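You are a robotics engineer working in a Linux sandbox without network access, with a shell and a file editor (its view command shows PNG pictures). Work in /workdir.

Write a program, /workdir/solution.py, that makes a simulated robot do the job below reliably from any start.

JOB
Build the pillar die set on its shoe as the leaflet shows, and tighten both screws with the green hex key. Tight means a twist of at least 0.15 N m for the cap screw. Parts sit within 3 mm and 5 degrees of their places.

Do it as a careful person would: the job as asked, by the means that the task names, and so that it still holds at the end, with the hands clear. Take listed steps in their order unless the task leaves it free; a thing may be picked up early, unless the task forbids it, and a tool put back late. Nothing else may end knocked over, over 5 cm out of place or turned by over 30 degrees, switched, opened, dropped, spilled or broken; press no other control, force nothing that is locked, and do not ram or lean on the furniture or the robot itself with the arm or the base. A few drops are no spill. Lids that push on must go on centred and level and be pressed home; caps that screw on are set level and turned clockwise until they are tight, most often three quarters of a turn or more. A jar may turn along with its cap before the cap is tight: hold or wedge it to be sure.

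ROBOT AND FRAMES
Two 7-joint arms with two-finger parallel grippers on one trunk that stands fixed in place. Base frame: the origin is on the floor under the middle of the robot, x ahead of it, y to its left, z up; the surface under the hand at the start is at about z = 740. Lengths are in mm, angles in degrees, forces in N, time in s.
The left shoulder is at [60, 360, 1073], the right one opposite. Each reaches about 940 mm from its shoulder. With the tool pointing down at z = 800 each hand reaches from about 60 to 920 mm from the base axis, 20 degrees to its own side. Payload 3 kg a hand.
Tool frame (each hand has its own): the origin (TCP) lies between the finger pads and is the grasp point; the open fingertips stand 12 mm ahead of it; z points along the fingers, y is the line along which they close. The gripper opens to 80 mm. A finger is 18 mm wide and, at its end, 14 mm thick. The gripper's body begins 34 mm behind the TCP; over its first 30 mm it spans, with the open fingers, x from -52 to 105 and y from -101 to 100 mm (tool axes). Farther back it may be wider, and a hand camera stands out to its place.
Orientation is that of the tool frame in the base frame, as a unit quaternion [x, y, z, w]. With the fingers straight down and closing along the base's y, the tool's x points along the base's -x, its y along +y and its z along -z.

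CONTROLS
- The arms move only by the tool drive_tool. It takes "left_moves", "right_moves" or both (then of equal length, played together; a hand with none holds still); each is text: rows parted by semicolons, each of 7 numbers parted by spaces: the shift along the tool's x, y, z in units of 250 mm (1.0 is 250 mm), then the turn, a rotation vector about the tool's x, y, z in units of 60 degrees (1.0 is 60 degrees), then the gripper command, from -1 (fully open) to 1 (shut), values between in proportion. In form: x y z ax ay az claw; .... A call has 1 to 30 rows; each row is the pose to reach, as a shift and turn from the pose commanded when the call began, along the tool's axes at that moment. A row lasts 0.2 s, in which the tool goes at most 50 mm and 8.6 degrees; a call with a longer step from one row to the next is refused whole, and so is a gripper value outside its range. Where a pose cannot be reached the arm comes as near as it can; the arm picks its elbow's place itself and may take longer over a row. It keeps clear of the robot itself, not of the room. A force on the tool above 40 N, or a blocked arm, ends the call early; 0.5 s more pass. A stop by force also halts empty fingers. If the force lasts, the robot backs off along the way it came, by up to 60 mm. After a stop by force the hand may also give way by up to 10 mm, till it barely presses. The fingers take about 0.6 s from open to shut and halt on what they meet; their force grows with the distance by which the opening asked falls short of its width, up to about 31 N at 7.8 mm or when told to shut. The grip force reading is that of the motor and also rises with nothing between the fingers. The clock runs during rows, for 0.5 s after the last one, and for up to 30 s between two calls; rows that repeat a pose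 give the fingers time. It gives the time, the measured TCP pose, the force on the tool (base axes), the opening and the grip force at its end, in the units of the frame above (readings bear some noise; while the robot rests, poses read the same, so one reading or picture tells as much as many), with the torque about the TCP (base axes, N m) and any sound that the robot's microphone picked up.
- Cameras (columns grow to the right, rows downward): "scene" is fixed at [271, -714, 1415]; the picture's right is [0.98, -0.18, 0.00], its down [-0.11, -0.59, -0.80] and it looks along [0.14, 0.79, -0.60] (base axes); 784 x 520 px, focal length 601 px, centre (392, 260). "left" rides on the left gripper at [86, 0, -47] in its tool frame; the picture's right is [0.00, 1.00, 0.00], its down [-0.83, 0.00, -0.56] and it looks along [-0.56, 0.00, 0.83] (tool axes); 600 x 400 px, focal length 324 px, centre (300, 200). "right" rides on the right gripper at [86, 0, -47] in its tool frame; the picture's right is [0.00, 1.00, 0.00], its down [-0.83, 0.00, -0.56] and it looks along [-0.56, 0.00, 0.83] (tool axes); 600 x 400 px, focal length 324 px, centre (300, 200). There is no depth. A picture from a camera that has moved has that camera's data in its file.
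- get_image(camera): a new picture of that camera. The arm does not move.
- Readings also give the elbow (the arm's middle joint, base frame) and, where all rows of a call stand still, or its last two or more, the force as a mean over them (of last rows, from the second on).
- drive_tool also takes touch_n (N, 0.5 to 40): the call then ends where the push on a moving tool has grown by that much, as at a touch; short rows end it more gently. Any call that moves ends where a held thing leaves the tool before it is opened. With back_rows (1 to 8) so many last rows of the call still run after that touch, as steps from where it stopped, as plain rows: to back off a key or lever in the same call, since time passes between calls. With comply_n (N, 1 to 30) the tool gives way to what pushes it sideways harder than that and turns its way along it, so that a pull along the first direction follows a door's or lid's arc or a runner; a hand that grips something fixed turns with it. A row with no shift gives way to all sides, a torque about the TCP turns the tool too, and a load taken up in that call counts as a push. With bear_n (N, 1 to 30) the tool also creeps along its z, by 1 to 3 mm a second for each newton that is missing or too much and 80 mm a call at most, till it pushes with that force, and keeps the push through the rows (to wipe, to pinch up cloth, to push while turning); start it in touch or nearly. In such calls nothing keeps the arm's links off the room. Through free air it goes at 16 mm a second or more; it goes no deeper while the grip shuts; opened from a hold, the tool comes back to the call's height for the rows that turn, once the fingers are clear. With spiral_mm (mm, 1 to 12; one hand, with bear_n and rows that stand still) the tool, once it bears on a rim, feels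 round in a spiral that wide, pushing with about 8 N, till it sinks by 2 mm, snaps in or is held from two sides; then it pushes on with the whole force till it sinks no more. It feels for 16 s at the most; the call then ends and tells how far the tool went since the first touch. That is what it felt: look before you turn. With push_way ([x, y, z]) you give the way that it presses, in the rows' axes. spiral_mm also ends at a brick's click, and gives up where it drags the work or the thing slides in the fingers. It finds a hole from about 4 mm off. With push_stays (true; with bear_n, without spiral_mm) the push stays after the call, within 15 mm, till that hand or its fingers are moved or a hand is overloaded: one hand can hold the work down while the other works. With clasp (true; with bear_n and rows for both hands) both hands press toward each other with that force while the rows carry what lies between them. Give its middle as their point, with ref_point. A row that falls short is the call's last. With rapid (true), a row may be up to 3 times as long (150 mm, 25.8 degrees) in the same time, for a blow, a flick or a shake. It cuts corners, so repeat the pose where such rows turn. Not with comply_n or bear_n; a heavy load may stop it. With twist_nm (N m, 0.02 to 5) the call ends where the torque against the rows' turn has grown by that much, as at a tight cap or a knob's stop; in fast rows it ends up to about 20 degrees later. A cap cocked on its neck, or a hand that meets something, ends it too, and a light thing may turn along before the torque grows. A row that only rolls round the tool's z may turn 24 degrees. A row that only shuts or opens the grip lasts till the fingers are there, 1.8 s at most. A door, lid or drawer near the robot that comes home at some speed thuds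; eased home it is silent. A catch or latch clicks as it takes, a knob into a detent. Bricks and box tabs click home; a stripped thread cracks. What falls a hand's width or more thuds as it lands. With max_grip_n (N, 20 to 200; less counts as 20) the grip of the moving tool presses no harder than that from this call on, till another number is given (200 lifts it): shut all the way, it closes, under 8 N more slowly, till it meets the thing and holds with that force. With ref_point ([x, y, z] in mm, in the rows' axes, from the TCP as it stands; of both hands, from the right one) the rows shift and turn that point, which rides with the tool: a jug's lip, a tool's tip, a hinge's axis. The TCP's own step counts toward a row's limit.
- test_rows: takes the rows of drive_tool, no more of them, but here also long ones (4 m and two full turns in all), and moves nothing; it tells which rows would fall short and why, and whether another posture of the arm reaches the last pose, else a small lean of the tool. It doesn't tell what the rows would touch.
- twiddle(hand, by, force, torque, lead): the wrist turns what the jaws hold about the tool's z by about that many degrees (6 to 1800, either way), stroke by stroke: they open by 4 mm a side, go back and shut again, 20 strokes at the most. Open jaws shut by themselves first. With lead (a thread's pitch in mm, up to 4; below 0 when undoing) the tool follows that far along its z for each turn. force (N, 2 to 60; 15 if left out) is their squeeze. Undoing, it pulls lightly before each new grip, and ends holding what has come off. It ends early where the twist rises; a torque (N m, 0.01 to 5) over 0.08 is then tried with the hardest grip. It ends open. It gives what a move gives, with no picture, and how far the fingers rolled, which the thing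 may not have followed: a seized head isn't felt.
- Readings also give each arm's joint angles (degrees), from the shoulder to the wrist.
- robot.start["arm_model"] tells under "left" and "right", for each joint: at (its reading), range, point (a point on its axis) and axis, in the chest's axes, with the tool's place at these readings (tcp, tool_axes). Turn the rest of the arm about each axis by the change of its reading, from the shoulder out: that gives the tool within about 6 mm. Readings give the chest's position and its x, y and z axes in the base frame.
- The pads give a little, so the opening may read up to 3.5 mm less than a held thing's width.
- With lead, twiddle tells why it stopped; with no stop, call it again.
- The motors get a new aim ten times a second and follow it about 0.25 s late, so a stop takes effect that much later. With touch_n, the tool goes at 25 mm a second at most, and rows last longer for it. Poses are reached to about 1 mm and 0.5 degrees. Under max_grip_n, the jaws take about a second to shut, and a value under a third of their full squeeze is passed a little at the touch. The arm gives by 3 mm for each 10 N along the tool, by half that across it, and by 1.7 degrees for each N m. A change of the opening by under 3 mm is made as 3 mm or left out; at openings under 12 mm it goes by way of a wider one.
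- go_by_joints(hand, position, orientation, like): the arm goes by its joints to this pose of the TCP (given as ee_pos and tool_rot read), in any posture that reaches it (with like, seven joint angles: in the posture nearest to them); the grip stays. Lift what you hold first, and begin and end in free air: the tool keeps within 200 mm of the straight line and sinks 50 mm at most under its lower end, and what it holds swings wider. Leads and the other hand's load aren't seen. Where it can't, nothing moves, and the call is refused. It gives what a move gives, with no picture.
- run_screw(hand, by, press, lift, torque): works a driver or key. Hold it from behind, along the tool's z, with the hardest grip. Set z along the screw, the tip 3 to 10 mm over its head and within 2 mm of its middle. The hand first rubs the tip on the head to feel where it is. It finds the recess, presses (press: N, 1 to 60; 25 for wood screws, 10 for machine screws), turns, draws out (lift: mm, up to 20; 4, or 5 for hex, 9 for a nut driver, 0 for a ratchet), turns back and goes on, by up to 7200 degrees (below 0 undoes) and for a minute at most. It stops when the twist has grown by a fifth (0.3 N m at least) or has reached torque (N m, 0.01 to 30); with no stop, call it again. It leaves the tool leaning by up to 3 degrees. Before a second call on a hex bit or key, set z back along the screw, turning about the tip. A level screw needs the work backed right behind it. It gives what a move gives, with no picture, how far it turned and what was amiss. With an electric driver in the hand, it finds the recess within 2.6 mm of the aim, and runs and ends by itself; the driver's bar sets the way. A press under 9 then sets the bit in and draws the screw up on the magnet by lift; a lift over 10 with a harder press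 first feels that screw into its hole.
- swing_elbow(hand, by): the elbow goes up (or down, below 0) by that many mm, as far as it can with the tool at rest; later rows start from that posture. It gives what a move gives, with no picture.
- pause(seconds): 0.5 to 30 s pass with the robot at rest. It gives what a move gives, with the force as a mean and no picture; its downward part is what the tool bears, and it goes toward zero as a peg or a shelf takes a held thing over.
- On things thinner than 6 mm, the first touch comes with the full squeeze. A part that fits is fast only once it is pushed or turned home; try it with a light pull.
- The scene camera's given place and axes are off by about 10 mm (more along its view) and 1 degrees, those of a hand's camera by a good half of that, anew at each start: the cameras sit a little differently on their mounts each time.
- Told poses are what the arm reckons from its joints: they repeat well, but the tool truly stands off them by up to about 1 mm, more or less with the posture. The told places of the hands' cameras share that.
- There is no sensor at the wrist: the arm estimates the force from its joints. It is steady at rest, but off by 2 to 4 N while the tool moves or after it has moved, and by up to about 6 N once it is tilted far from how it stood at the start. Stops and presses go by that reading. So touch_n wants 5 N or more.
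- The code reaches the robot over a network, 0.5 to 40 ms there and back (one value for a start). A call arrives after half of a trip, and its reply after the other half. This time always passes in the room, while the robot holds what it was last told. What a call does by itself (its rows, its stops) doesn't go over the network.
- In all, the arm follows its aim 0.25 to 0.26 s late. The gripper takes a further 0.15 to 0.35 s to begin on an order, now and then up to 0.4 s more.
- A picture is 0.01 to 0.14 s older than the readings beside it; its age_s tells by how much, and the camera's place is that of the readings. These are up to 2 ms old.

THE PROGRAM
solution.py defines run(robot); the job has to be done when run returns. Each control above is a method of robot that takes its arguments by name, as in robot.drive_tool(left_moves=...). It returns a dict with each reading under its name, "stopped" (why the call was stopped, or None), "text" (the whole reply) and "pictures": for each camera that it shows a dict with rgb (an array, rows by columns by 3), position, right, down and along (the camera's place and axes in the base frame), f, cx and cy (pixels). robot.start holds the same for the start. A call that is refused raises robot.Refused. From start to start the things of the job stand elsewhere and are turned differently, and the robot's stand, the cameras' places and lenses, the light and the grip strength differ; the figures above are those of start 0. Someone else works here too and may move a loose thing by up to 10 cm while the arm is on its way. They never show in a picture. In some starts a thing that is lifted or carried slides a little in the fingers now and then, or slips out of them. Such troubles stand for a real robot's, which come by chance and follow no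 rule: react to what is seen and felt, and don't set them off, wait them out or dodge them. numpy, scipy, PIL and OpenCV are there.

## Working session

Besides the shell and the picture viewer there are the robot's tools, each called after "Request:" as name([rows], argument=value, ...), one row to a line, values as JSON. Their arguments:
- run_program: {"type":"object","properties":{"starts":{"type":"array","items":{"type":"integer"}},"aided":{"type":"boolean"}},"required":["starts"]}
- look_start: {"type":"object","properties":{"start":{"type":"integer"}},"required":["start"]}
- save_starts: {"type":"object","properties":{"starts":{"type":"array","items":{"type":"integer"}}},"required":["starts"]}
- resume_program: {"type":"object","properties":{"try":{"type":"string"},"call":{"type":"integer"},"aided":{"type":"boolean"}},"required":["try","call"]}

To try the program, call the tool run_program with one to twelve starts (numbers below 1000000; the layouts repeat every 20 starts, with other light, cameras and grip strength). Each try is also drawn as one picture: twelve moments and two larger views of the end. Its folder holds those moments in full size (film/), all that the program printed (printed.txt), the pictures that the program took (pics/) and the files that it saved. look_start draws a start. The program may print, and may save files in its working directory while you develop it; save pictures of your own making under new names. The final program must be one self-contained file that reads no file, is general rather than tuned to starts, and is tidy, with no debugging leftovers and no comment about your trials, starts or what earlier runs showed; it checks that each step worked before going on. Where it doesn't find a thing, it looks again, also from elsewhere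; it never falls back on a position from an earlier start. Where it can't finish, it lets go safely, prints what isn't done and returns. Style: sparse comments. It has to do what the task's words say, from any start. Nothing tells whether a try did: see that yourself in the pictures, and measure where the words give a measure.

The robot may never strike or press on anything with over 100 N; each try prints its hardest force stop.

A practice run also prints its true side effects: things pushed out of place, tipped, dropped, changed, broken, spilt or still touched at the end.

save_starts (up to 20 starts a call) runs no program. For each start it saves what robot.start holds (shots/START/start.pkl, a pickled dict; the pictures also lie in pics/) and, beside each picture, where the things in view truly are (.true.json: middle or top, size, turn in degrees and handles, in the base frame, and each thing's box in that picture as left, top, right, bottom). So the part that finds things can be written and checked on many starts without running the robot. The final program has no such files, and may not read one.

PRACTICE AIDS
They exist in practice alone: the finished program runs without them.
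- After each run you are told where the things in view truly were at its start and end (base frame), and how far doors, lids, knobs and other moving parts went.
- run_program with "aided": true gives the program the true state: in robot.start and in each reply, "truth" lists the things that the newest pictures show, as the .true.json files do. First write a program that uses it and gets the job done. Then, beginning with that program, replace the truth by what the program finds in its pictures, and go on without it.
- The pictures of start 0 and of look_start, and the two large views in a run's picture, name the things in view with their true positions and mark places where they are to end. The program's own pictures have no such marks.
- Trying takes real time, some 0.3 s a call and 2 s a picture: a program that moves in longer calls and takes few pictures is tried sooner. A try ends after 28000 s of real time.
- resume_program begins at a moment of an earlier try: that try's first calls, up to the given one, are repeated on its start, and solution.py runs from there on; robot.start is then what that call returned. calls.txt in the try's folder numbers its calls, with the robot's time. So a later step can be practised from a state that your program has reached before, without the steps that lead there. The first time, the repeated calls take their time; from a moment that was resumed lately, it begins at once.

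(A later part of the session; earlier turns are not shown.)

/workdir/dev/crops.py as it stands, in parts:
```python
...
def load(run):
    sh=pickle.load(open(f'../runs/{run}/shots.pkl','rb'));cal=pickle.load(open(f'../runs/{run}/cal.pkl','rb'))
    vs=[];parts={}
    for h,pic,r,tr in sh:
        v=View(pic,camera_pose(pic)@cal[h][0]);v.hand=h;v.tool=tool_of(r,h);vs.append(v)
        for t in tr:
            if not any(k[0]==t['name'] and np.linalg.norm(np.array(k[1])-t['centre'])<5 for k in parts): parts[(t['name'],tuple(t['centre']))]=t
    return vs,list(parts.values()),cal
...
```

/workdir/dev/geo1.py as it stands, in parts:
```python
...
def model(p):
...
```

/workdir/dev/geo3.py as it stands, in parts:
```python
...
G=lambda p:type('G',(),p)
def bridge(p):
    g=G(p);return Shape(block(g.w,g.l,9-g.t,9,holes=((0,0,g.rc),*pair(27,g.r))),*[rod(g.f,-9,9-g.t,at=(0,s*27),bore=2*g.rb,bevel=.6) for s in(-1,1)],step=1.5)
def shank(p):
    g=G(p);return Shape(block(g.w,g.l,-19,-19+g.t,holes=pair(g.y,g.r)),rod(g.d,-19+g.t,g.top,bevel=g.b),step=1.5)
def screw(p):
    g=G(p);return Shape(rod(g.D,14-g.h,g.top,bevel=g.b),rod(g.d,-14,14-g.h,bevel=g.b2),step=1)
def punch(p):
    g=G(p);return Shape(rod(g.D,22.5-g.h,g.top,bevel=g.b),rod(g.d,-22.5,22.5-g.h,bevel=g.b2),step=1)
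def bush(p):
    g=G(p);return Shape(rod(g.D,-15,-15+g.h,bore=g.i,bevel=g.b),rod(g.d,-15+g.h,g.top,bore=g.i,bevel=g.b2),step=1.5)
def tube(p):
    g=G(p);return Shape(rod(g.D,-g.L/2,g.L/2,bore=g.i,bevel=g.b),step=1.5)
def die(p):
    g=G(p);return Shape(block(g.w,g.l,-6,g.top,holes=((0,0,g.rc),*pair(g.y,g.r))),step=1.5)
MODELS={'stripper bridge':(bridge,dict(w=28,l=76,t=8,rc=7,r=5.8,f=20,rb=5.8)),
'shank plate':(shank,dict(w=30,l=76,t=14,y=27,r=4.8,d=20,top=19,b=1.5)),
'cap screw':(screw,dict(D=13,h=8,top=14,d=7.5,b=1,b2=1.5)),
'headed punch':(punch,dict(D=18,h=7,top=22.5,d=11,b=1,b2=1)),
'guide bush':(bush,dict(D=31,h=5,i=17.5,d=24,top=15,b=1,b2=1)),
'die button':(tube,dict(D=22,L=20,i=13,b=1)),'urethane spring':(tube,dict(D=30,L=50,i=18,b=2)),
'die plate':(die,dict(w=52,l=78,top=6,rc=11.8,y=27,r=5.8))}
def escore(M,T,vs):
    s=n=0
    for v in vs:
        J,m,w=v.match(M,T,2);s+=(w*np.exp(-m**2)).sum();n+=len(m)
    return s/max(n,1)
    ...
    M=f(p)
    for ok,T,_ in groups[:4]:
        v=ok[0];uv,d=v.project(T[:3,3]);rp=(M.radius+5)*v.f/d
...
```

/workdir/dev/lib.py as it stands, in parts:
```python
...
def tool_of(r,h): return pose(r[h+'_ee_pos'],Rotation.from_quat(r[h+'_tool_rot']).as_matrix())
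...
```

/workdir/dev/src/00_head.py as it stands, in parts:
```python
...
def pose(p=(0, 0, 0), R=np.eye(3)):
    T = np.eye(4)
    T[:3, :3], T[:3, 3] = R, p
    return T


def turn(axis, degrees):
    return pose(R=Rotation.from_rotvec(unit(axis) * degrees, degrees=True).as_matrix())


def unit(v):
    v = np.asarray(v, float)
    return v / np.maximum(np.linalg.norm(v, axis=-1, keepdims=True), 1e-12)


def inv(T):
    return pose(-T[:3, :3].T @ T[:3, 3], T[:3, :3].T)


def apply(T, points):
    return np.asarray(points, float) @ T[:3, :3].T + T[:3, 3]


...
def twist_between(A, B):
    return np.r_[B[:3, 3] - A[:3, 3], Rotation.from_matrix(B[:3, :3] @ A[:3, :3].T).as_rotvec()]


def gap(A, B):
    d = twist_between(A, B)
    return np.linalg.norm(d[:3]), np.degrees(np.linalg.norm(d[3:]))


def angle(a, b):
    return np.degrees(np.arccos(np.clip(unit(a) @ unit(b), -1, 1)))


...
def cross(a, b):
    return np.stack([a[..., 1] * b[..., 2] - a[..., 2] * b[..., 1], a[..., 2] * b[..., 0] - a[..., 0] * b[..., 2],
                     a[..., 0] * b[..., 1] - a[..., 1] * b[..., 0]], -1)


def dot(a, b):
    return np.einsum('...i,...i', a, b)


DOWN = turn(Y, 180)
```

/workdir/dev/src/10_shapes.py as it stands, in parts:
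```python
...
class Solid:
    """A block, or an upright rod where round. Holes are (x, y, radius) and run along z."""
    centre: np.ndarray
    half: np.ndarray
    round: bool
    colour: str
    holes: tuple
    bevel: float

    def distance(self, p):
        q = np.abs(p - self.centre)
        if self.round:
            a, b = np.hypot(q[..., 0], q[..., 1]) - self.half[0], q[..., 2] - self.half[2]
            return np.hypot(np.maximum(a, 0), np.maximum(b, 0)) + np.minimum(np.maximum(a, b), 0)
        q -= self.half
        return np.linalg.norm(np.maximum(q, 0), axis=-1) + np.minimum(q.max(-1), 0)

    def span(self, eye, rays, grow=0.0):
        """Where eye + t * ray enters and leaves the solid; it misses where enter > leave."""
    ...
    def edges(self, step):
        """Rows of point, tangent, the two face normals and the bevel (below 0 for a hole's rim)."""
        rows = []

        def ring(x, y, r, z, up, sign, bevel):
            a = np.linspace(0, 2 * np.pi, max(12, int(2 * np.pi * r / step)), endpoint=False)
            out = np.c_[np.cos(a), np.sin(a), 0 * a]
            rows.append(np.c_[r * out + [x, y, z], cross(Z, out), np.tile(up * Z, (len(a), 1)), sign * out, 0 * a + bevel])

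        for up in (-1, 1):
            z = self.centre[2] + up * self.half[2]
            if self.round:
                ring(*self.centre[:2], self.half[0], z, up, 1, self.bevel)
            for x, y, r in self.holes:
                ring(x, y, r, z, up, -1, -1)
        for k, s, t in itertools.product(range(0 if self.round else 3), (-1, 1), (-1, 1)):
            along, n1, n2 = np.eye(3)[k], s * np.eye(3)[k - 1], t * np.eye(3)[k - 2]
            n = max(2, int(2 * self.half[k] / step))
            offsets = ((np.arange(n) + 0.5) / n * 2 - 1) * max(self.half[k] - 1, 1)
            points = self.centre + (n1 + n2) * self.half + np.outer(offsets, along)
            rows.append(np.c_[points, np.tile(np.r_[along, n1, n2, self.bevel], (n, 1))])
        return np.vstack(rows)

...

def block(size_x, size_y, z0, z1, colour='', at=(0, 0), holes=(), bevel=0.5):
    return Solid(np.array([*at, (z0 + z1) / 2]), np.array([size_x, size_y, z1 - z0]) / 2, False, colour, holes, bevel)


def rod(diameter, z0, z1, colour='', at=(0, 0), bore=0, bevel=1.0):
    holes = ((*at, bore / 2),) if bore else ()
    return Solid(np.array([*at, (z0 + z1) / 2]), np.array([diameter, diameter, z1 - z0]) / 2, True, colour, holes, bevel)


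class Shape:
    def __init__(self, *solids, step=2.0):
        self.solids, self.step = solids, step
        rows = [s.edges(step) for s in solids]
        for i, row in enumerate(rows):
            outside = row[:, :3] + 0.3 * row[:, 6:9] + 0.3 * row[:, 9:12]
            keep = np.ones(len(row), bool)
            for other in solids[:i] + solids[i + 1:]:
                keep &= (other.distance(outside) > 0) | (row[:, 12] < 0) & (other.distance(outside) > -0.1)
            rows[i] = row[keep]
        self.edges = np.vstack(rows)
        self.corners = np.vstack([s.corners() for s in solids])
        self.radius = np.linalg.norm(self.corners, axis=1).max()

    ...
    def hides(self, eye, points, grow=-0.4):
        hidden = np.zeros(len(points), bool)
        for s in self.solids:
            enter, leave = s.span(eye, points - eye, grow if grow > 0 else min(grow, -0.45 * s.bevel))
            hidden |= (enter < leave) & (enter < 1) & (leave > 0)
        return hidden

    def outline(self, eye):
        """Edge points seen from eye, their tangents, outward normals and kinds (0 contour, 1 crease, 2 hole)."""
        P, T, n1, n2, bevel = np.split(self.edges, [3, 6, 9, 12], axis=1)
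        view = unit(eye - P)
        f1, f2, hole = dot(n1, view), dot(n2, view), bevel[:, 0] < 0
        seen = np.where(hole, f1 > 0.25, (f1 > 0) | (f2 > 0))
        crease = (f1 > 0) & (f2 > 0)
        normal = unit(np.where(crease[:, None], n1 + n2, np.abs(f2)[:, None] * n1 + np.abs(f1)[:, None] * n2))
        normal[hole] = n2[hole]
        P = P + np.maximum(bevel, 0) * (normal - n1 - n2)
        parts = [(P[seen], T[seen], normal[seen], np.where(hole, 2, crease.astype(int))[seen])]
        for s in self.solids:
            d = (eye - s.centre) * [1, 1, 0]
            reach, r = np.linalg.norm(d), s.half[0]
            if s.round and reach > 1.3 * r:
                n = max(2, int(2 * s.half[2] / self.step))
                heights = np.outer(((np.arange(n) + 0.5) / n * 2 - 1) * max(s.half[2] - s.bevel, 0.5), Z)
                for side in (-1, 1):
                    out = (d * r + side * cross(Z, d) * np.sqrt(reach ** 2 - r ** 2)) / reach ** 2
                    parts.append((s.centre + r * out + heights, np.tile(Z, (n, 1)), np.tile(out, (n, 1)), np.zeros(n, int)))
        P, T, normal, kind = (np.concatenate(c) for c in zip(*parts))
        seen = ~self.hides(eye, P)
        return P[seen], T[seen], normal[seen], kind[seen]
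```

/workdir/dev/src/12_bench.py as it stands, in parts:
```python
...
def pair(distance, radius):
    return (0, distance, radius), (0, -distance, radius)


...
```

View /tmp/m.png

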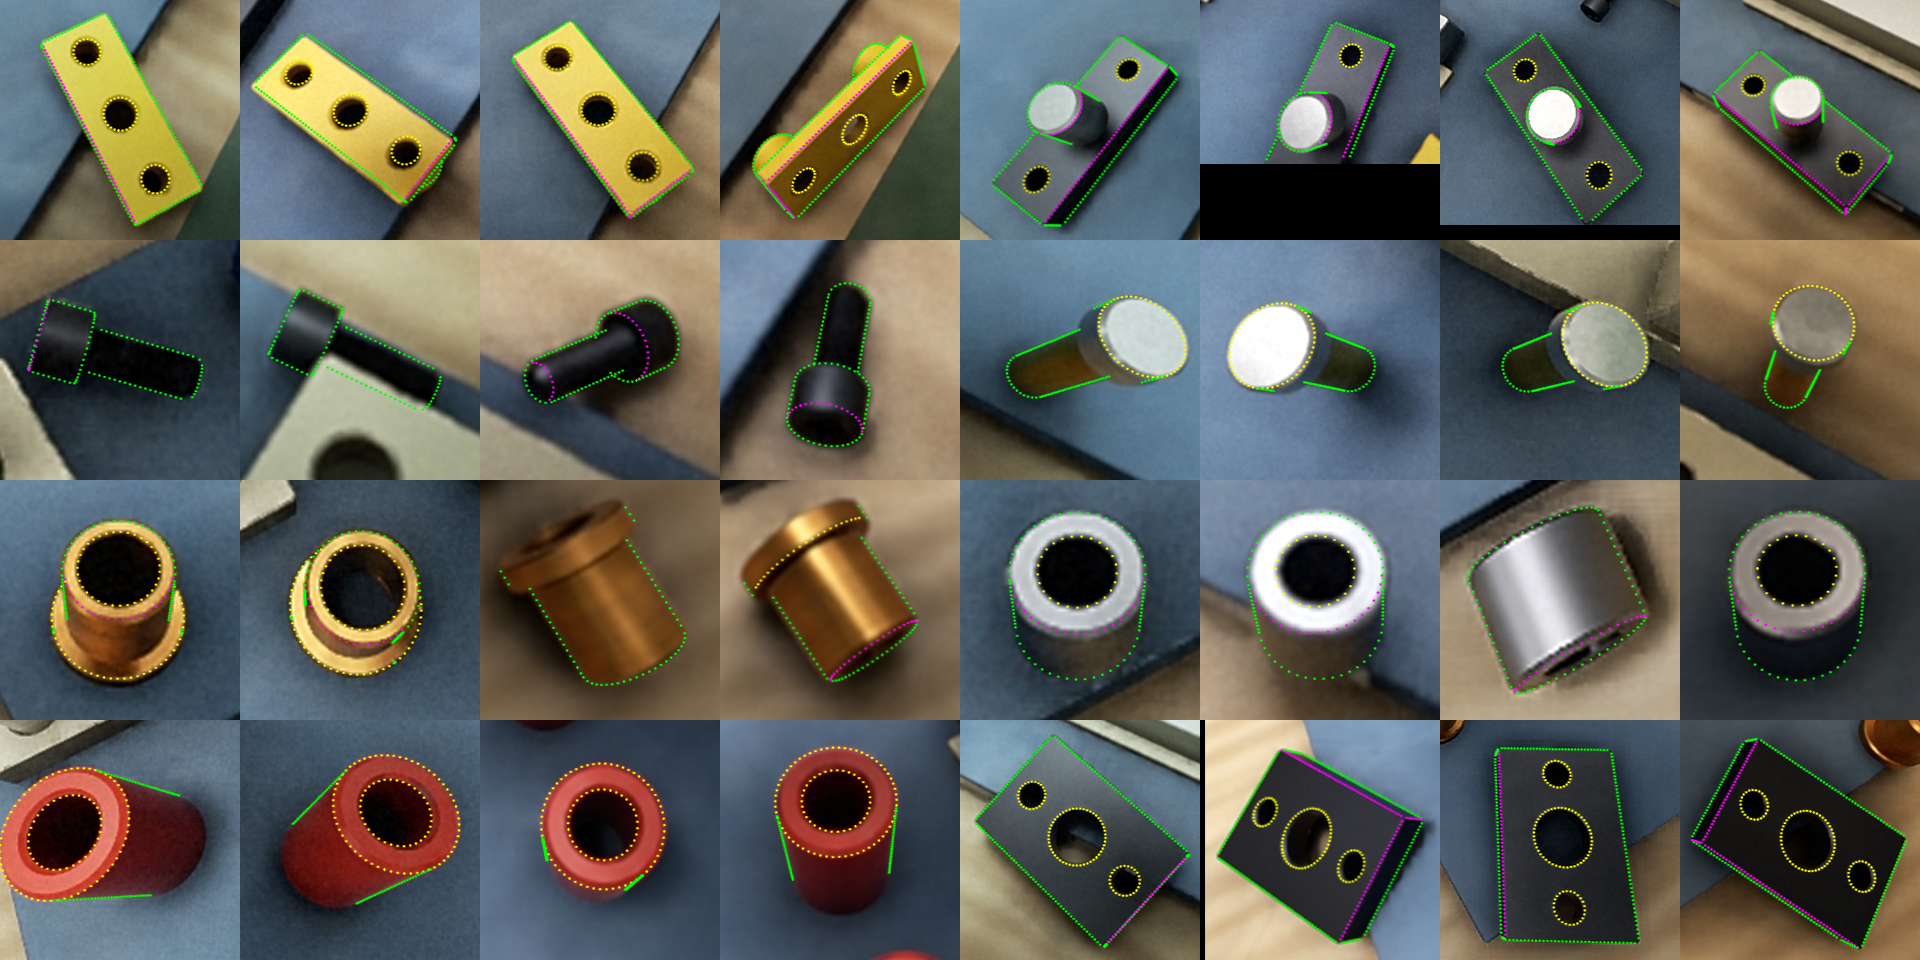

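```bash
cd /workdir/dev; python3 - <<'E'
import re
s=open('src/10_shapes.py').read()
s=s.replace("""    bevel: float

    def distance""","""    bevel: float
    sink: float

    def distance""")
s=s.replace("ring(x, y, r, z, up, -1, -1)","ring(x, y, r, z - up * self.sink, up, -1, -1)")
s=s.replace("holes=(), bevel=0.5):","holes=(), bevel=0.5, sink=0.0):").replace("False, colour, holes, bevel)","False, colour, holes, bevel, sink)")
s=s.replace("bore=0, bevel=1.0):","bore=0, bevel=1.0, sink=0.0):").replace("True, colour, holes, bevel)","True, colour, holes, bevel, sink)")
s=s.replace("""        seen = ~self.hides(eye, P)
        return P[seen]""","""        seen = ~self.hides(eye, P + 2.0 * (kind == 2)[:, None] * unit(eye - P))
        return P[seen]""")
s=s.replace("""            outside = row[:, :3] + 0.3 * row[:, 6:9] + 0.3 * row[:, 9:12]
""","""            outside = row[:, :3] + np.where(row[:, 12:] < 0, 0.3 + solids[i].sink, 0.3) * row[:, 6:9] + 0.3 * row[:, 9:12]
""").replace("keep &= (other.distance(outside) > 0) | (row[:, 12] < 0) & (other.distance(outside) > -0.1)","keep &= other.distance(outside) > 0")
open('src/10_shapes.py','w').write(s)
s=open('geo3.py').read()
a=s.index('def bridge');b=s.index('def escore')
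s=s[:a]+'''A=abs
def bridge(p):
    g=G(p);return Shape(block(g.w,g.l,9-g.t,9,holes=((0,0,g.rc),*pair(27,g.r)),sink=g.k,bevel=A(g.b)),*[rod(g.f,-9,9-g.t,at=(0,s*27),bore=2*g.r,bevel=A(g.b2),sink=g.k) for s in(-1,1)],step=1.5)
def shank(p):
    g=G(p);return Shape(block(g.w,g.l,-19,-19+g.t,holes=pair(27,g.r),sink=g.k),rod(g.d,-19+g.t,19,bevel=A(g.b)),step=1.5)
def screw(p):
    g=G(p);return Shape(rod(g.D,14-g.h,14,bevel=A(g.b)),rod(g.d,-14,14-g.h,bevel=A(g.b2)),step=1)
def punch(p):
    g=G(p);return Shape(rod(g.D,22.5-g.h,22.5,bevel=A(g.b)),rod(g.d,-22.5,22.5-g.h,bevel=A(g.b2)),step=1)
def bush(p):
    g=G(p);return Shape(rod(g.D,-15,-15+g.h,bore=g.i,bevel=A(g.b),sink=g.k),rod(g.d,-15+g.h,15,bore=g.i,bevel=A(g.b2),sink=g.k),step=1.5)
def tube(L):
    def f(p):
        g=G(p);return Shape(rod(g.D,-L/2,L/2,bore=g.i,bevel=A(g.b),sink=g.k),step=1.5)
    return f
def die(p):
    g=G(p);return Shape(block(g.w,g.l,-6,6,holes=((0,0,g.rc),*pair(27,g.r)),sink=g.k,bevel=A(g.b)),step=1.5)
MODELS={'stripper bridge':(bridge,dict(w=28,l=76,t=6.5,rc=6.3,r=5.3,f=20,k=.6,b=.4,b2=.8)),
'shank plate':(shank,dict(w=30,l=76,t=14,r=4.8,d=20,b=1.5,k=.3)),
'cap screw':(screw,dict(D=13,h=8,d=7.5,b=1,b2=1.5)),
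'headed punch':(punch,dict(D=18,h=7,d=11.5,b=1,b2=1)),
'guide bush':(bush,dict(D=31,h=5,i=17,d=24,b=1,b2=1,k=.8)),
'die button':(tube(20),dict(D=22,i=12.5,b=1,k=.8)),'urethane spring':(tube(50),dict(D=30,i=17,b=2,k=1)),
'die plate':(die,dict(w=52,l=78,rc=12,r=6,k=.2,b=.5))}
'''+s[b:]
s=s.replace("for ok,T,_ in groups[:4]:","print('   z',[round(g[1][2,3],1) for g in groups],'tilt',[round(angle(g[1][:3,2],Z),1) for g in groups])\n    for ok,T,_ in groups[:4]:")
open('geo3.py','w').write(s)
E
time python3 geo3.py | sed 's/np.float64//g'
```

```text
stripper bridge 6
med res 0.2772653613168251 {'w': 27.86, 'l': 75.91, 't': 6.75, 'rc': 6.27, 'r': 5.13, 'f': 19.5, 'k': 0.77, 'b': 0.28, 'b2': 0.25}
   z [(756.7), (761.7), (761.6), (752.8), (757.4), (749.3)] tilt [(13.1), (2.3), (0.4), (69.9), (13.1), (179.7)]
shank plate 6
med res 0.334296121686439 {'w': 29.41, 'l': 75.51, 't': 14.0, 'r': 4.92, 'd': 19.79, 'b': 2.15, 'k': -0.3}
   z [(771.4), (771.9), (771.0), (770.5), (771.3), (770.9)] tilt [(0.2), (0.6), (0.3), (0.6), (0.1), (0.8)]
cap screw 12
med res 0.2589584384475184 {'D': 12.39, 'h': 8.15, 'd': 7.39, 'b': 0.48, 'b2': 1.91}
   z [(758.2), (757.2), (752.2), (746.2), (752.0), (758.4), (757.5), (751.3), (752.5), (746.2), (757.6), (757.2)] tilt [(79.5), (77.8), (118.6), (79.0), (116.1), (83.2), (78.1), (114.6), (43.1), (77.7), (77.1), (79.2)]
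headed punch 6
med res 0.39996468001698954 {'D': 17.49, 'h': 8.62, 'd': 11.55, 'b': 0.28, 'b2': 1.67}
   z [(774.2), (774.3), (773.9), (761.9), (748.3), (762.1)] tilt [(0.2), (0.1), (0.3), (0.9), (84.4), (0.8)]
guide bush 12
med res 0.3589627978950917 {'D': 30.04, 'h': 5.02, 'i': 16.88, 'd': 23.41, 'b': -0.22, 'b2': 2.52, 'k': 0.84}
   z [(767.5), (768.3), (754.2), (754.2), (767.7), (767.7), (768.1), (767.9), (768.2), (768.2), (754.9), (767.9)] tilt [(0.9), (0.4), (98.6), (98.8), (0.6), (0.1), (0.2), (0.5), (0.6), (0.3), (98.7), (0.1)]
die button 6
med res 0.32753213700539563 {'D': 21.11, 'i': 12.22, 'b': 0.68, 'k': 0.1}
   z [(762.2), (762.5), (751.9), (762.5), (762.2), (762.0)] tilt [(0.6), (2.1), (91.7), (0.8), (0.9), (1.0)]
urethane spring 12
med res 0.31344059299793214 {'D': 29.67, 'i': 16.85, 'b': 1.68, 'k': 1.4}
   z [(777.6), (777.9), (778.9), (777.8), (777.4), (777.9), (755.2), (777.7), (777.6), (777.6), (777.9), (777.5)] tilt [(0.1), (0.1), (0.0), (0.2), (0.1), (0.2), (90.4), (0.3), (0.1), (0.1), (0.4), (0.1)]
die plate 6
med res 0.36588773478905684 {'w': 51.13, 'l': 77.3, 'rc': 12.06, 'r': 6.06, 'k': 0.0, 'b': 0.1}
   z [(758.2), (757.5), (758.5), (758.4), (758.3), (758.2)] tilt [(19.2), (15.0), (0.1), (15.7), (0.3), (0.4)]
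real	0m21.278s
user	0m19.852s
sys	0m1.347s
```

```bash
cd /workdir/dev; cat > src/30_kin.py <<'E'

# ---------------------------------------------------------------- kinematics

def spin(axis, q):
    K = np.cross(np.eye(3), axis)
    q = np.asarray(q)[..., None, None]
    return np.eye(3) + np.sin(q) * K + (1 - np.cos(q)) * (K @ K)


def times(R, v):
    return np.einsum('...ij,...j->...i', R, v)


def one_axis(axis, p, q):
    return np.arctan2(dot(cross(p, q), axis), dot(p, q) - dot(p, axis) * dot(q, axis))


def two_axes(a, b, p, q, branch):
    """Angles about a and b, b first, that take p to q; nan where there are none."""
    c = a @ b
    u, v = (c * dot(p, b) - dot(q, a)) / (c * c - 1), (c * dot(q, a) - dot(p, b)) / (c * c - 1)
    square = (dot(p, p) - u * u - v * v - 2 * u * v * c) / (1 - c * c)
    w = branch * np.sqrt(np.where(square >= 0, square, np.nan))
    middle = u[..., None] * a + v[..., None] * b + w[..., None] * np.cross(a, b)
    return one_axis(a, middle, q), one_axis(b, p, middle)


class Linkage:
    """One arm's joints in the base frame, with balls that cover its links."""

    def __init__(self, model, chest):
        self.rest = np.array(model['at'])
        self.low, self.high = np.array(model['range']).T
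        self.points = apply(chest, model['point'])
        self.axes = unit(model['axis']) @ chest[:3, :3].T
        self.tool = chest @ pose(model['tcp'], Rotation.from_matrix(np.array(model['tool_axes']).T).as_matrix())
        shoulder, elbow, wrist = self.points[[0, 3, 4]]
        balls = [(2, shoulder + t * (self.points[2] - shoulder), 75) for t in (0, 0.4, 0.8)] + [(3, elbow, 95)]
        balls += [(4, wrist + t * self.axes[4] * np.sign((elbow - wrist) @ self.axes[4]), 68) for t in (100, 190, 280)]
        balls += [(5, wrist + t * self.axes[5], r) for t, r in ((-70, 60), (0, 62), (70, 60))]
        balls += [(6, apply(self.tool, [0, 0, -z]), r) for z, r in ((135, 52), (200, 55), (255, 52))]
        balls += [(7, apply(self.tool, p), r) for p, r in (((0, -70, -70), 48), ((0, 70, -70), 48), ((0, 0, -60), 56),
                                                           ((92, 0, -66), 26), ((0, -48, -8), 26), ((0, 48, -8), 26))]
        self.ball_link, self.ball_at, self.ball_radius = (np.array(c) for c in zip(*balls))

    def frames(self, q):
        q = np.radians(np.asarray(q, float) - self.rest)
        R, t = np.broadcast_to(np.eye(3), q.shape[:-1] + (3, 3)), np.zeros(q.shape[:-1] + (3,))
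        out = [(R, t)]
        for i in range(7):
            S = spin(self.axes[i], q[..., i])
            R, t = R @ S, t + times(R, self.points[i] - S @ self.points[i])
            out.append((R, t))
        return out

    def tool_poses(self, q):
        R, t = self.frames(q)[7]
        T = np.tile(np.eye(4), t.shape[:-1] + (1, 1))
        T[..., :3, :3], T[..., :3, 3] = R, t
        return T @ self.tool

    def balls(self, q):
        frames = self.frames(q)
        return np.stack([frames[k][0] @ p + frames[k][1] for k, p in zip(self.ball_link, self.ball_at)], -2)

    def postures(self, T):
        """A sample of all the joint angles that put the tool at T."""
        a, (shoulder, elbow, wrist, hand) = self.axes, self.points[[0, 3, 4, 6]]
        q7 = np.radians(np.repeat(np.arange(self.low[6] + 3, self.high[6] - 2, 2.5), 4) - self.rest[6])
        flip_wrist, flip_shoulder = np.resize([1, 1, -1, -1], len(q7)), np.resize([1, -1], len(q7))
        whole, back = T @ inv(self.tool), spin(a[6], -q7)
        R, t = whole[:3, :3] @ back, apply(whole, hand - back @ hand)
        u, v = wrist - elbow, shoulder - elbow
        u, v = u - (u @ a[3]) * a[3], v - (v @ a[3]) * a[3]
        reach = R @ wrist + t - shoulder
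        cosine = (u @ u + v @ v - dot(reach, reach)) / (2 * np.linalg.norm(u) * np.linalg.norm(v))
        folded = one_axis(a[3], u, v)
        q4 = folded - np.sign(folded) * np.arccos(np.where(np.abs(cosine) <= 1, cosine, np.nan))
        q5, q6 = two_axes(a[4], a[5], times(R.transpose(0, 2, 1), shoulder - t) - wrist,
                          spin(a[3], -q4) @ (shoulder - elbow) + elbow - wrist, flip_wrist)
        upper = R @ (spin(a[3], q4) @ spin(a[4], q5) @ spin(a[5], q6)).transpose(0, 2, 1)
        q1, q2 = two_axes(a[0], a[1], np.tile(a[2], (len(q7), 1)), upper @ a[2], flip_shoulder)
        q3 = one_axis(a[2], a[1], (spin(a[1], -q2) @ spin(a[0], -q1) @ upper) @ a[1])
        q = (np.degrees(np.c_[q1, q2, q3, q4, q5, q6, q7]) + self.rest - self.low) % 360 + self.low
        return q[(q <= self.high).all(1)]

    def strain(self, q):
        """Grows as joints near their ends, the arm straightens or the elbow leaves its place."""
        room = np.minimum(q - self.low, self.high - q)
        room[..., 3] = np.minimum(room[..., 3] * 2.5, q[..., 3] - 35)
        ends = (np.maximum(30 - room, 0) ** 2).sum(-1) / 300 + 100 * (room.min(-1) < 6)
        return ends + (q[..., 2] / 60) ** 2 + (q[..., 0] / 100) ** 2 + (q[..., 4] / 130) ** 2

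E
cat > /tmp/k.py <<'E'
import sys;sys.path.insert(0,'/workdir/dev')
from lib import *
d=pickle.load(open('/workdir/shots/0/start.pkl','rb'))
sh=pickle.load(open('/workdir/runs/003_start0/shots.pkl','rb'))
for h,pic,r,_ in sh[::2]:
    L=Linkage(d['arm_model'][h],pose(d['chest position']))
    T=tool_of(r,h);t=time.time();Q=L.postures(T);t=time.time()-t
    q=np.array(r[h+'_joint angles'])
    err=max(gap(A,T)[0] for A in L.tool_poses(Q))
    print(h,len(Q),round(t*1000,1),'ms',round(err,2),q,Q[np.abs(Q-q).max(1).argmin()].round(),Q[L.strain(Q).argmin()].round(),L.strain(Q).min().round(2))
E
python3 /tmp/k.py
cd /workdir; cat dev/src/00_head.py dev/src/30_kin.py > solution.py; cat >> solution.py <<'E'

def run(robot):
    import time
    f=open('log.txt','w')
    def P(*a): print(*a,file=f,flush=True)
    L={h:Linkage(robot.start['arm_model'][h],pose(robot.start['chest position'])) for h in('left','right')}
    def go(h,T):
        Q=L[h].postures(T);q=Q[L[h].strain(Q).argmin()];t=time.time()
        try:
            r=robot.go_by_joints(hand=h,position=T[:3,3].tolist(),orientation=Rotation.from_matrix(T[:3,:3]).as_quat().tolist(),like=q.tolist())
        except robot.Refused as e:
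            P('REFUSED',round(time.time()-t,1),T[:3,3],e);return
        A=pose(r[h+'_ee_pos'],Rotation.from_quat(r[h+'_tool_rot']).as_matrix())
        P(h,round(time.time()-t,1),r['t'],r['stopped'],np.round(twist_between(T,A)*[1,1,1,57,57,57],2),q.round(),r[h+'_joint angles'],r[h+'_force'])
        return r
    r=go('right',pose([450,-350,950])@DOWN);P(r['text'][:200]);P([k for k in r])
    go('left',pose([480,0,950])@turn(Z,-90)@DOWN)
    go('left',pose([480,0,950])@turn(Z,90)@DOWN)
    go('left',pose([480,0,900])@turn(Z,-90)@DOWN@turn(Y,55))
    go('left',pose([480,0,900])@turn(Z,-90)@DOWN@turn(Y,-35))
    go('left',pose([480,0,900])@turn(Z,0)@DOWN@turn(Y,55))
    go('left',pose([480,0,900])@turn(Z,180)@DOWN@turn(Y,55))
    go('left',pose([480,-10,900])@turn(Z,0)@DOWN)
    go('left',pose([480,0,900])@turn(Z,0)@DOWN)
    go('left',pose([480,0,830])@turn(Z,0)@DOWN)
    go('left',pose([680,250,900])@turn(Z,0)@DOWN)
    go('left',pose([520,250,860])@turn(Z,0)@DOWN)
    go('left',pose([450,-300,950])@DOWN)
    go('left',pose([450,-120,950])@DOWN)
    t=time.time();r=robot.test_rows(left_moves='0 0 0.4 0 0 0 -1; 0 -0.8 0 0 0 0 -1; -3 0 0 0 0 0 -1');P(time.time()-t,r)
    t=time.time();r=robot.test_rows(left_moves='0 0 0.4 0 0 0 -1');P(time.time()-t,r)
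    t=time.time();r=robot.test_rows(left_moves='0 0 0 0 0 3 -1;0 0 0 0 0 -3 -1');P(time.time()-t,r)
    for c in (0.5,0.45,0,1,-1):
        t=time.time();r=robot.drive_tool(left_moves=f'0 0 0 0 0 0 {c}');P(c,round(time.time()-t,1),r['t'],r['left_width'],r['left_grasp_force'],r['left_ee_pos'])
    r=robot.drive_tool(left_moves=';'.join(f'0 {-k*.1} 0 0 0 0 -1' for k in range(1,8)));P(r['stopped'],r['left_ee_pos'],r['text'][:400])
E
```

```text
left 33 1.8 ms 0.06 [ 17.4  45.8   8.2  66.1 -17.2  50.8  30.9] [ 16.  46.  10.  66. -19.  51.  32.] [ 21.  46.   3.  66. -13.  50.  29.] 0.05
left 51 1.5 ms 0.06 [ 13.5  35.2   6.7  92.4 -18.   34.9  32. ] [ 14.  35.   6.  93. -17.  35.  32.] [ 18.  35.   1.  93. -13.  34.  29.] 0.04
left 67 1.4 ms 0.06 [ 22.9  19.6  16.7 128.6 -10.3  33.   47.3] [ 25.  19.  15. 129.  -9.  33.  46.] [ 31.  19.   9. 129.  -6.  33.  44.] 0.12
left 75 1.5 ms 0.06 [ 19.   12.2  17.3 149.6 -10.9  19.   46.2] [ 18.  12.  18. 150. -11.  19.  46.] [ 24.  12.  13. 150.  -8.  19.  44.] 0.11
left 113 1.4 ms 0.06 [  3.8   1.3  10.5 162.1  -0.8  16.6  15.1] [ 23.   1.  -9. 162.   1.  17.  14.] [ 23.   1.  -9. 162.   1.  17.  14.] 0.08
left 71 1.5 ms 0.06 [  8.1  11.1  12.6 129.   -3.8  40.1  23.4] [  6.  11.  15. 129.  -4.  40.  24.] [ 18.  11.   3. 129.  -1.  40.  22.] 0.03
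right 81 1.5 ms 0.06 [ 21.7   2.2  12.6 156.3  -1.4  21.6  35.7] [ 10.   2.  24. 156.  -3.  22.  36.] [ 10.   2.  24. 156.  -3.  22.  36.] 0.17
right 74 1.5 ms 0.07 [  6.5  14.9   1.9 142.9  -1.2  22.4   9.3] [  7.  15.   1. 143.  -1.  22.   9.] [  7.  15.   1. 143.  -1.  22.   9.] 0.01
right 168 1.5 ms 0.07 [  7.5   1.   -0.8 152.5 -61.2   3.2  67.2] [ 25.   1. -18. 153. -60.   3.  66.] [ 25.   1. -18. 153. -60.   3.  66.] 0.36
right 46 1.6 ms 0.07 [10.4 43.9  9.  73.8  3.7 93.7 17.9] [ 8. 44. 12. 74.  2. 94. 19.] [13. 44.  5. 74.  6. 94. 16.] 0.03
```

Request:
run_program(starts=[0])

```text
start 0: the program ran to its end; ended at 42 s after 23 calls; force stops 1, the hardest at 40 N; side effects: none; picture: runs/007_start0/film.png
truly, at the start (base frame, mm): guide pillar middle [607.0, 272.0, 809.0], turned -90.0 degrees; dowel middle [607.0, 187.0, 775.0], turned -90.0 degrees; urethane spring middle [551.0, 255.0, 777.0], turned -169.0 degrees; guide bush middle [407.0, 268.0, 767.0], turned -123.0 degrees; guide pillar middle [607.0, 227.0, 809.0], turned -90.0 degrees; dowel middle [607.0, 153.0, 775.0], turned -90.0 degrees; urethane spring middle [487.0, 209.0, 777.0], turned 63.0 degrees; guide bush middle [565.0, 139.0, 767.0], turned -100.0 degrees; die plate middle [372.0, -14.0, 757.0], turned -104.0 degrees; die button middle [387.0, 90.0, 762.0], turned 75.0 degrees; stripper bridge middle [518.0, -290.0, 757.0], turned 58.0 degrees; blue top plate middle [597.0, 10.0, 759.0], turned -90.0 degrees; headed punch middle [387.0, -133.0, 774.0], turned -57.0 degrees; shank plate middle [432.0, -221.0, 771.0], turned -1.0 degrees; cap screw middle [616.0, 121.0, 757.0], turned -75.0 degrees; cap screw middle [627.0, -105.0, 757.0], turned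 -142.0 degrees
truly, at the end (base frame, mm): guide pillar middle [607.0, 272.0, 809.0], turned -90.0 degrees; dowel middle [607.0, 187.0, 775.0], turned -90.0 degrees; urethane spring middle [551.0, 255.0, 777.0], turned -169.0 degrees; guide bush middle [407.0, 268.0, 767.0], turned -123.0 degrees; guide pillar middle [607.0, 227.0, 809.0], turned -90.0 degrees; dowel middle [607.0, 153.0, 775.0], turned -90.0 degrees; urethane spring middle [487.0, 209.0, 777.0], turned 63.0 degrees; guide bush middle [565.0, 139.0, 767.0], turned -100.0 degrees; die plate middle [372.0, -14.0, 757.0], turned -104.0 degrees; die button middle [387.0, 90.0, 762.0], turned 75.0 degrees; stripper bridge middle [518.0, -290.0, 757.0], turned 58.0 degrees; blue top plate middle [597.0, 10.0, 759.0], turned -90.0 degrees; headed punch middle [387.0, -133.0, 774.0], turned -57.0 degrees; shank plate middle [432.0, -221.0, 771.0], turned -1.0 degrees; cap screw middle [616.0, 121.0, 757.0], turned -75.0 degrees; cap screw middle [627.0, -105.0, 757.0], turned -142.0 degrees
```

```bash
cd /workdir; cut -c1-900 $(ls -d runs/* | tail -1)/log.txt
```

```text
right 2.2 1.6 None [-0.1   0.1  -0.6   0.11  0.    0.  ] [  2. -16.  -0. 156.  -0.  40.   2.] [2.3, -15.8, -0.9, 156.1, -0.2, 39.6, 1.6] [1.0, 0.3, 1.9]
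t: 1.6
left_ee_pos: [442.8, 295.6, 1046.4]
left_tool_rot: [0.0, 1.0, 0.0, 0.0]
left_force: [-0.3, -0.2, -0.2]
left_wrist_torque: [-0.11, -0.04, 0.03]
left_width: 80.0
left_grasp_force: 0.1
left_joint 
['stopped', 'text', 't', 'left_ee_pos', 'left_tool_rot', 'left_force', 'left_wrist_torque', 'left_width', 'left_grasp_force', 'left_joint angles', 'left_elbow', 'right_ee_pos', 'right_tool_rot', 'right_force', 'right_wrist_torque', 'right_width', 'right_grasp_force', 'right_joint angles', 'right_elbow', 'chest position', 'chest axes', 'pictures']
left 3.1 4.4 None [ 0.3   0.9  -0.2  -0.16  0.16 -0.  ] [ 35.  10.   5. 125.  -1.  45. -48.] [35.2, 9.8, 5.3, 125.3, -0.9, 44.9, -48.9] [0.0, -0.7, -1.2]
left 6.1 9.4 None [-0.4   0.1  -0.2   0.08 -0.08  0.  ] [ -35.   55.   86.  120.  -60.   70. -191.] [-34.4, 53.0, 85.1, 120.6, -58.8, 68.7, -191.5] [0.1, -1.1, -0.6]
left 7.4 13.9 None [ 0.2  -0.7  -0.3  -0.09  0.04 -0.07] [ 45.  40.   8.  89. -34. 100. -26.] [44.9, 40.4, 9.1, 89.0, -34.8, 99.9, -25.8] [-2.2, 0.6, -1.5]
left 3.7 17.0 None [0.1  0.5  0.2  0.1  0.02 0.08] [  17.   14.   22.  134.   65.   24. -111.] [16.2, 13.8, 22.9, 133.9, 64.8, 24.1, -110.8] [1.5, -1.7, -3.3]
left 6.3 21.0 None [ 0.1  -0.1  -0.6  -0.05  0.03  0.15] [ 22.  43.  12.  84.  19. 101.  29.] [21.7, 43.5, 11.8, 84.5, 19.6, 100.5, 29.0] [1.5, -0.4, 0.1]
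left 5.3 24.7 None [-0.2  -0.5   0.4  -0.1   0.08 -0.05] [  30.   14.   17.  136. -108.   42.  -38.] [31.9, 13.6, 15.1, 135.7, -108.1, 41.3, -38.3] [-1.4, -1.9, -3.0]
left 5.2 27.8 None [ 0.2  -0.2  -0.3  -0.    0.11  0.11] [ 33.  16.   9. 125.  -4.  39.  44.] [30.6, 16.4, 10.7, 125.0, -4.7, 39.1, 44.7] [0.0, -2.1, -1.0]
left 1.1 28.7 None [ 0.1 -0.2  0.   0.   0.   0. ] [ 29.  15.  11. 126.  -5.  39.  44.] [30.0, 15.4, 10.6, 126.4, -4.5, 38.5, 43.7] [-0.6, -2.3, -1.2]
left 1.4 29.6 None [-0.3  -0.2   0.3   0.11  0.11 -0.11] [ 30.  24.  10. 126.  -8.  30.  46.] [31.1, 24.0, 9.1, 126.3, -7.3, 30.2, 45.7] [-0.7, -0.3, -1.6]
left 2.7 31.3 None [0.1  0.4  0.5  0.11 0.   0.34] [  7.  26.   4. 109.  -2.  45.  12.] [6.7, 26.0, 3.6, 109.2, -2.3, 45.0, 11.8] [-0.1, -1.8, -1.0]
left 3.2 33.0 None [-0.6  -0.2  -0.3   0.11  0.   -0.23] [ 11.  10.   2. 143.  -1.  27.  14.] [8.4, 9.9, 4.9, 142.9, -2.1, 27.3, 14.8] [-0.3, -1.3, -1.2]
REFUSED 0.2 [ 450. -300.  950.] it found no way there; nothing moved
left 2.4 34.6 None [-0.3  -1.5   0.    0.23  0.    0.  ] [ 41.  20.  11. 111.  -5.  50.  54.] [39.4, 20.4, 12.5, 110.2, -5.9, 50.1, 54.9] [0.0, -1.7, 0.0]
1.1564929485321045 {'stopped': None, 'text': 'left hand would fall short: row 2, 3 (row 2: the arm would meet the other arm; short by 137.0 mm and 0.0 degrees; no clear posture reaches the last pose from here)', 'left hand would fall short': 'row 2, 3 (row 2: the arm would meet the other arm; short by 137.0 mm and 0.0 degrees; no clear posture reaches the last pose from here)', 'pictures': {}}
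0.1331195831298828 {'stopped': None, 'text': 'every row is in reach', 'every row is in reach': '', 'pictures': {}}
3.927490711212158 {'stopped': None, 'text': 'left hand would fall short: row 2 (row 2: the arm would meet the other arm; short by 0.0 mm and 80.0 degrees; another posture of the arm reaches the last pose)', 'left hand would fall short': 'row 2 (row 2: the arm would meet the other arm; short by 0.0 mm and 80.0 degrees; another posture of the arm reaches the last pose)', 'pictures': {}}
0.5 1.6 36.0 19.8 0.1 [450.2, -120.5, 950.0]
0.45 1.6 37.2 22.8 0.1 [449.8, -120.2, 949.8]
0 2.2 38.3 39.6 0.1 [449.8, -120.2, 949.9]
1 1.2 39.4 0.0 24.2 [449.8, -120.2, 949.8]
-1 1.6 40.7 79.6 0.0 [449.8, -120.2, 949.8]
stopped in row 3 (left hand): the force on the tool passed its limit at 40 N (the readings are from after the stop) (hand on the other arm); the commanded pose is now the measured one [448.9, -142.0, 950.2] t: 42.4
left_ee_pos: [448.9, -142.0, 950.2]
left_tool_rot: [0.0, 1.0, 0.001, 0.0]
left_force: [-0.2, 0.1, -1.5]
left_wrist_torque: [-0.05, -0.02, -0.05]
left_width: 79.6
left_grasp_force: 0.1
left_joint angles: [18.5, 27.5, 37.5, 105.7, -20.5, 53.7, 65.2]
left_elbow: [237.9, 248.0, 1323.1]
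right_ee_pos: [449.9, -349.6, 950.2]
right_tool_rot: [0.0, 1.0, 0.0, 0.0]
right_force: [-0.1, 0.0, -0.3]
righ
```

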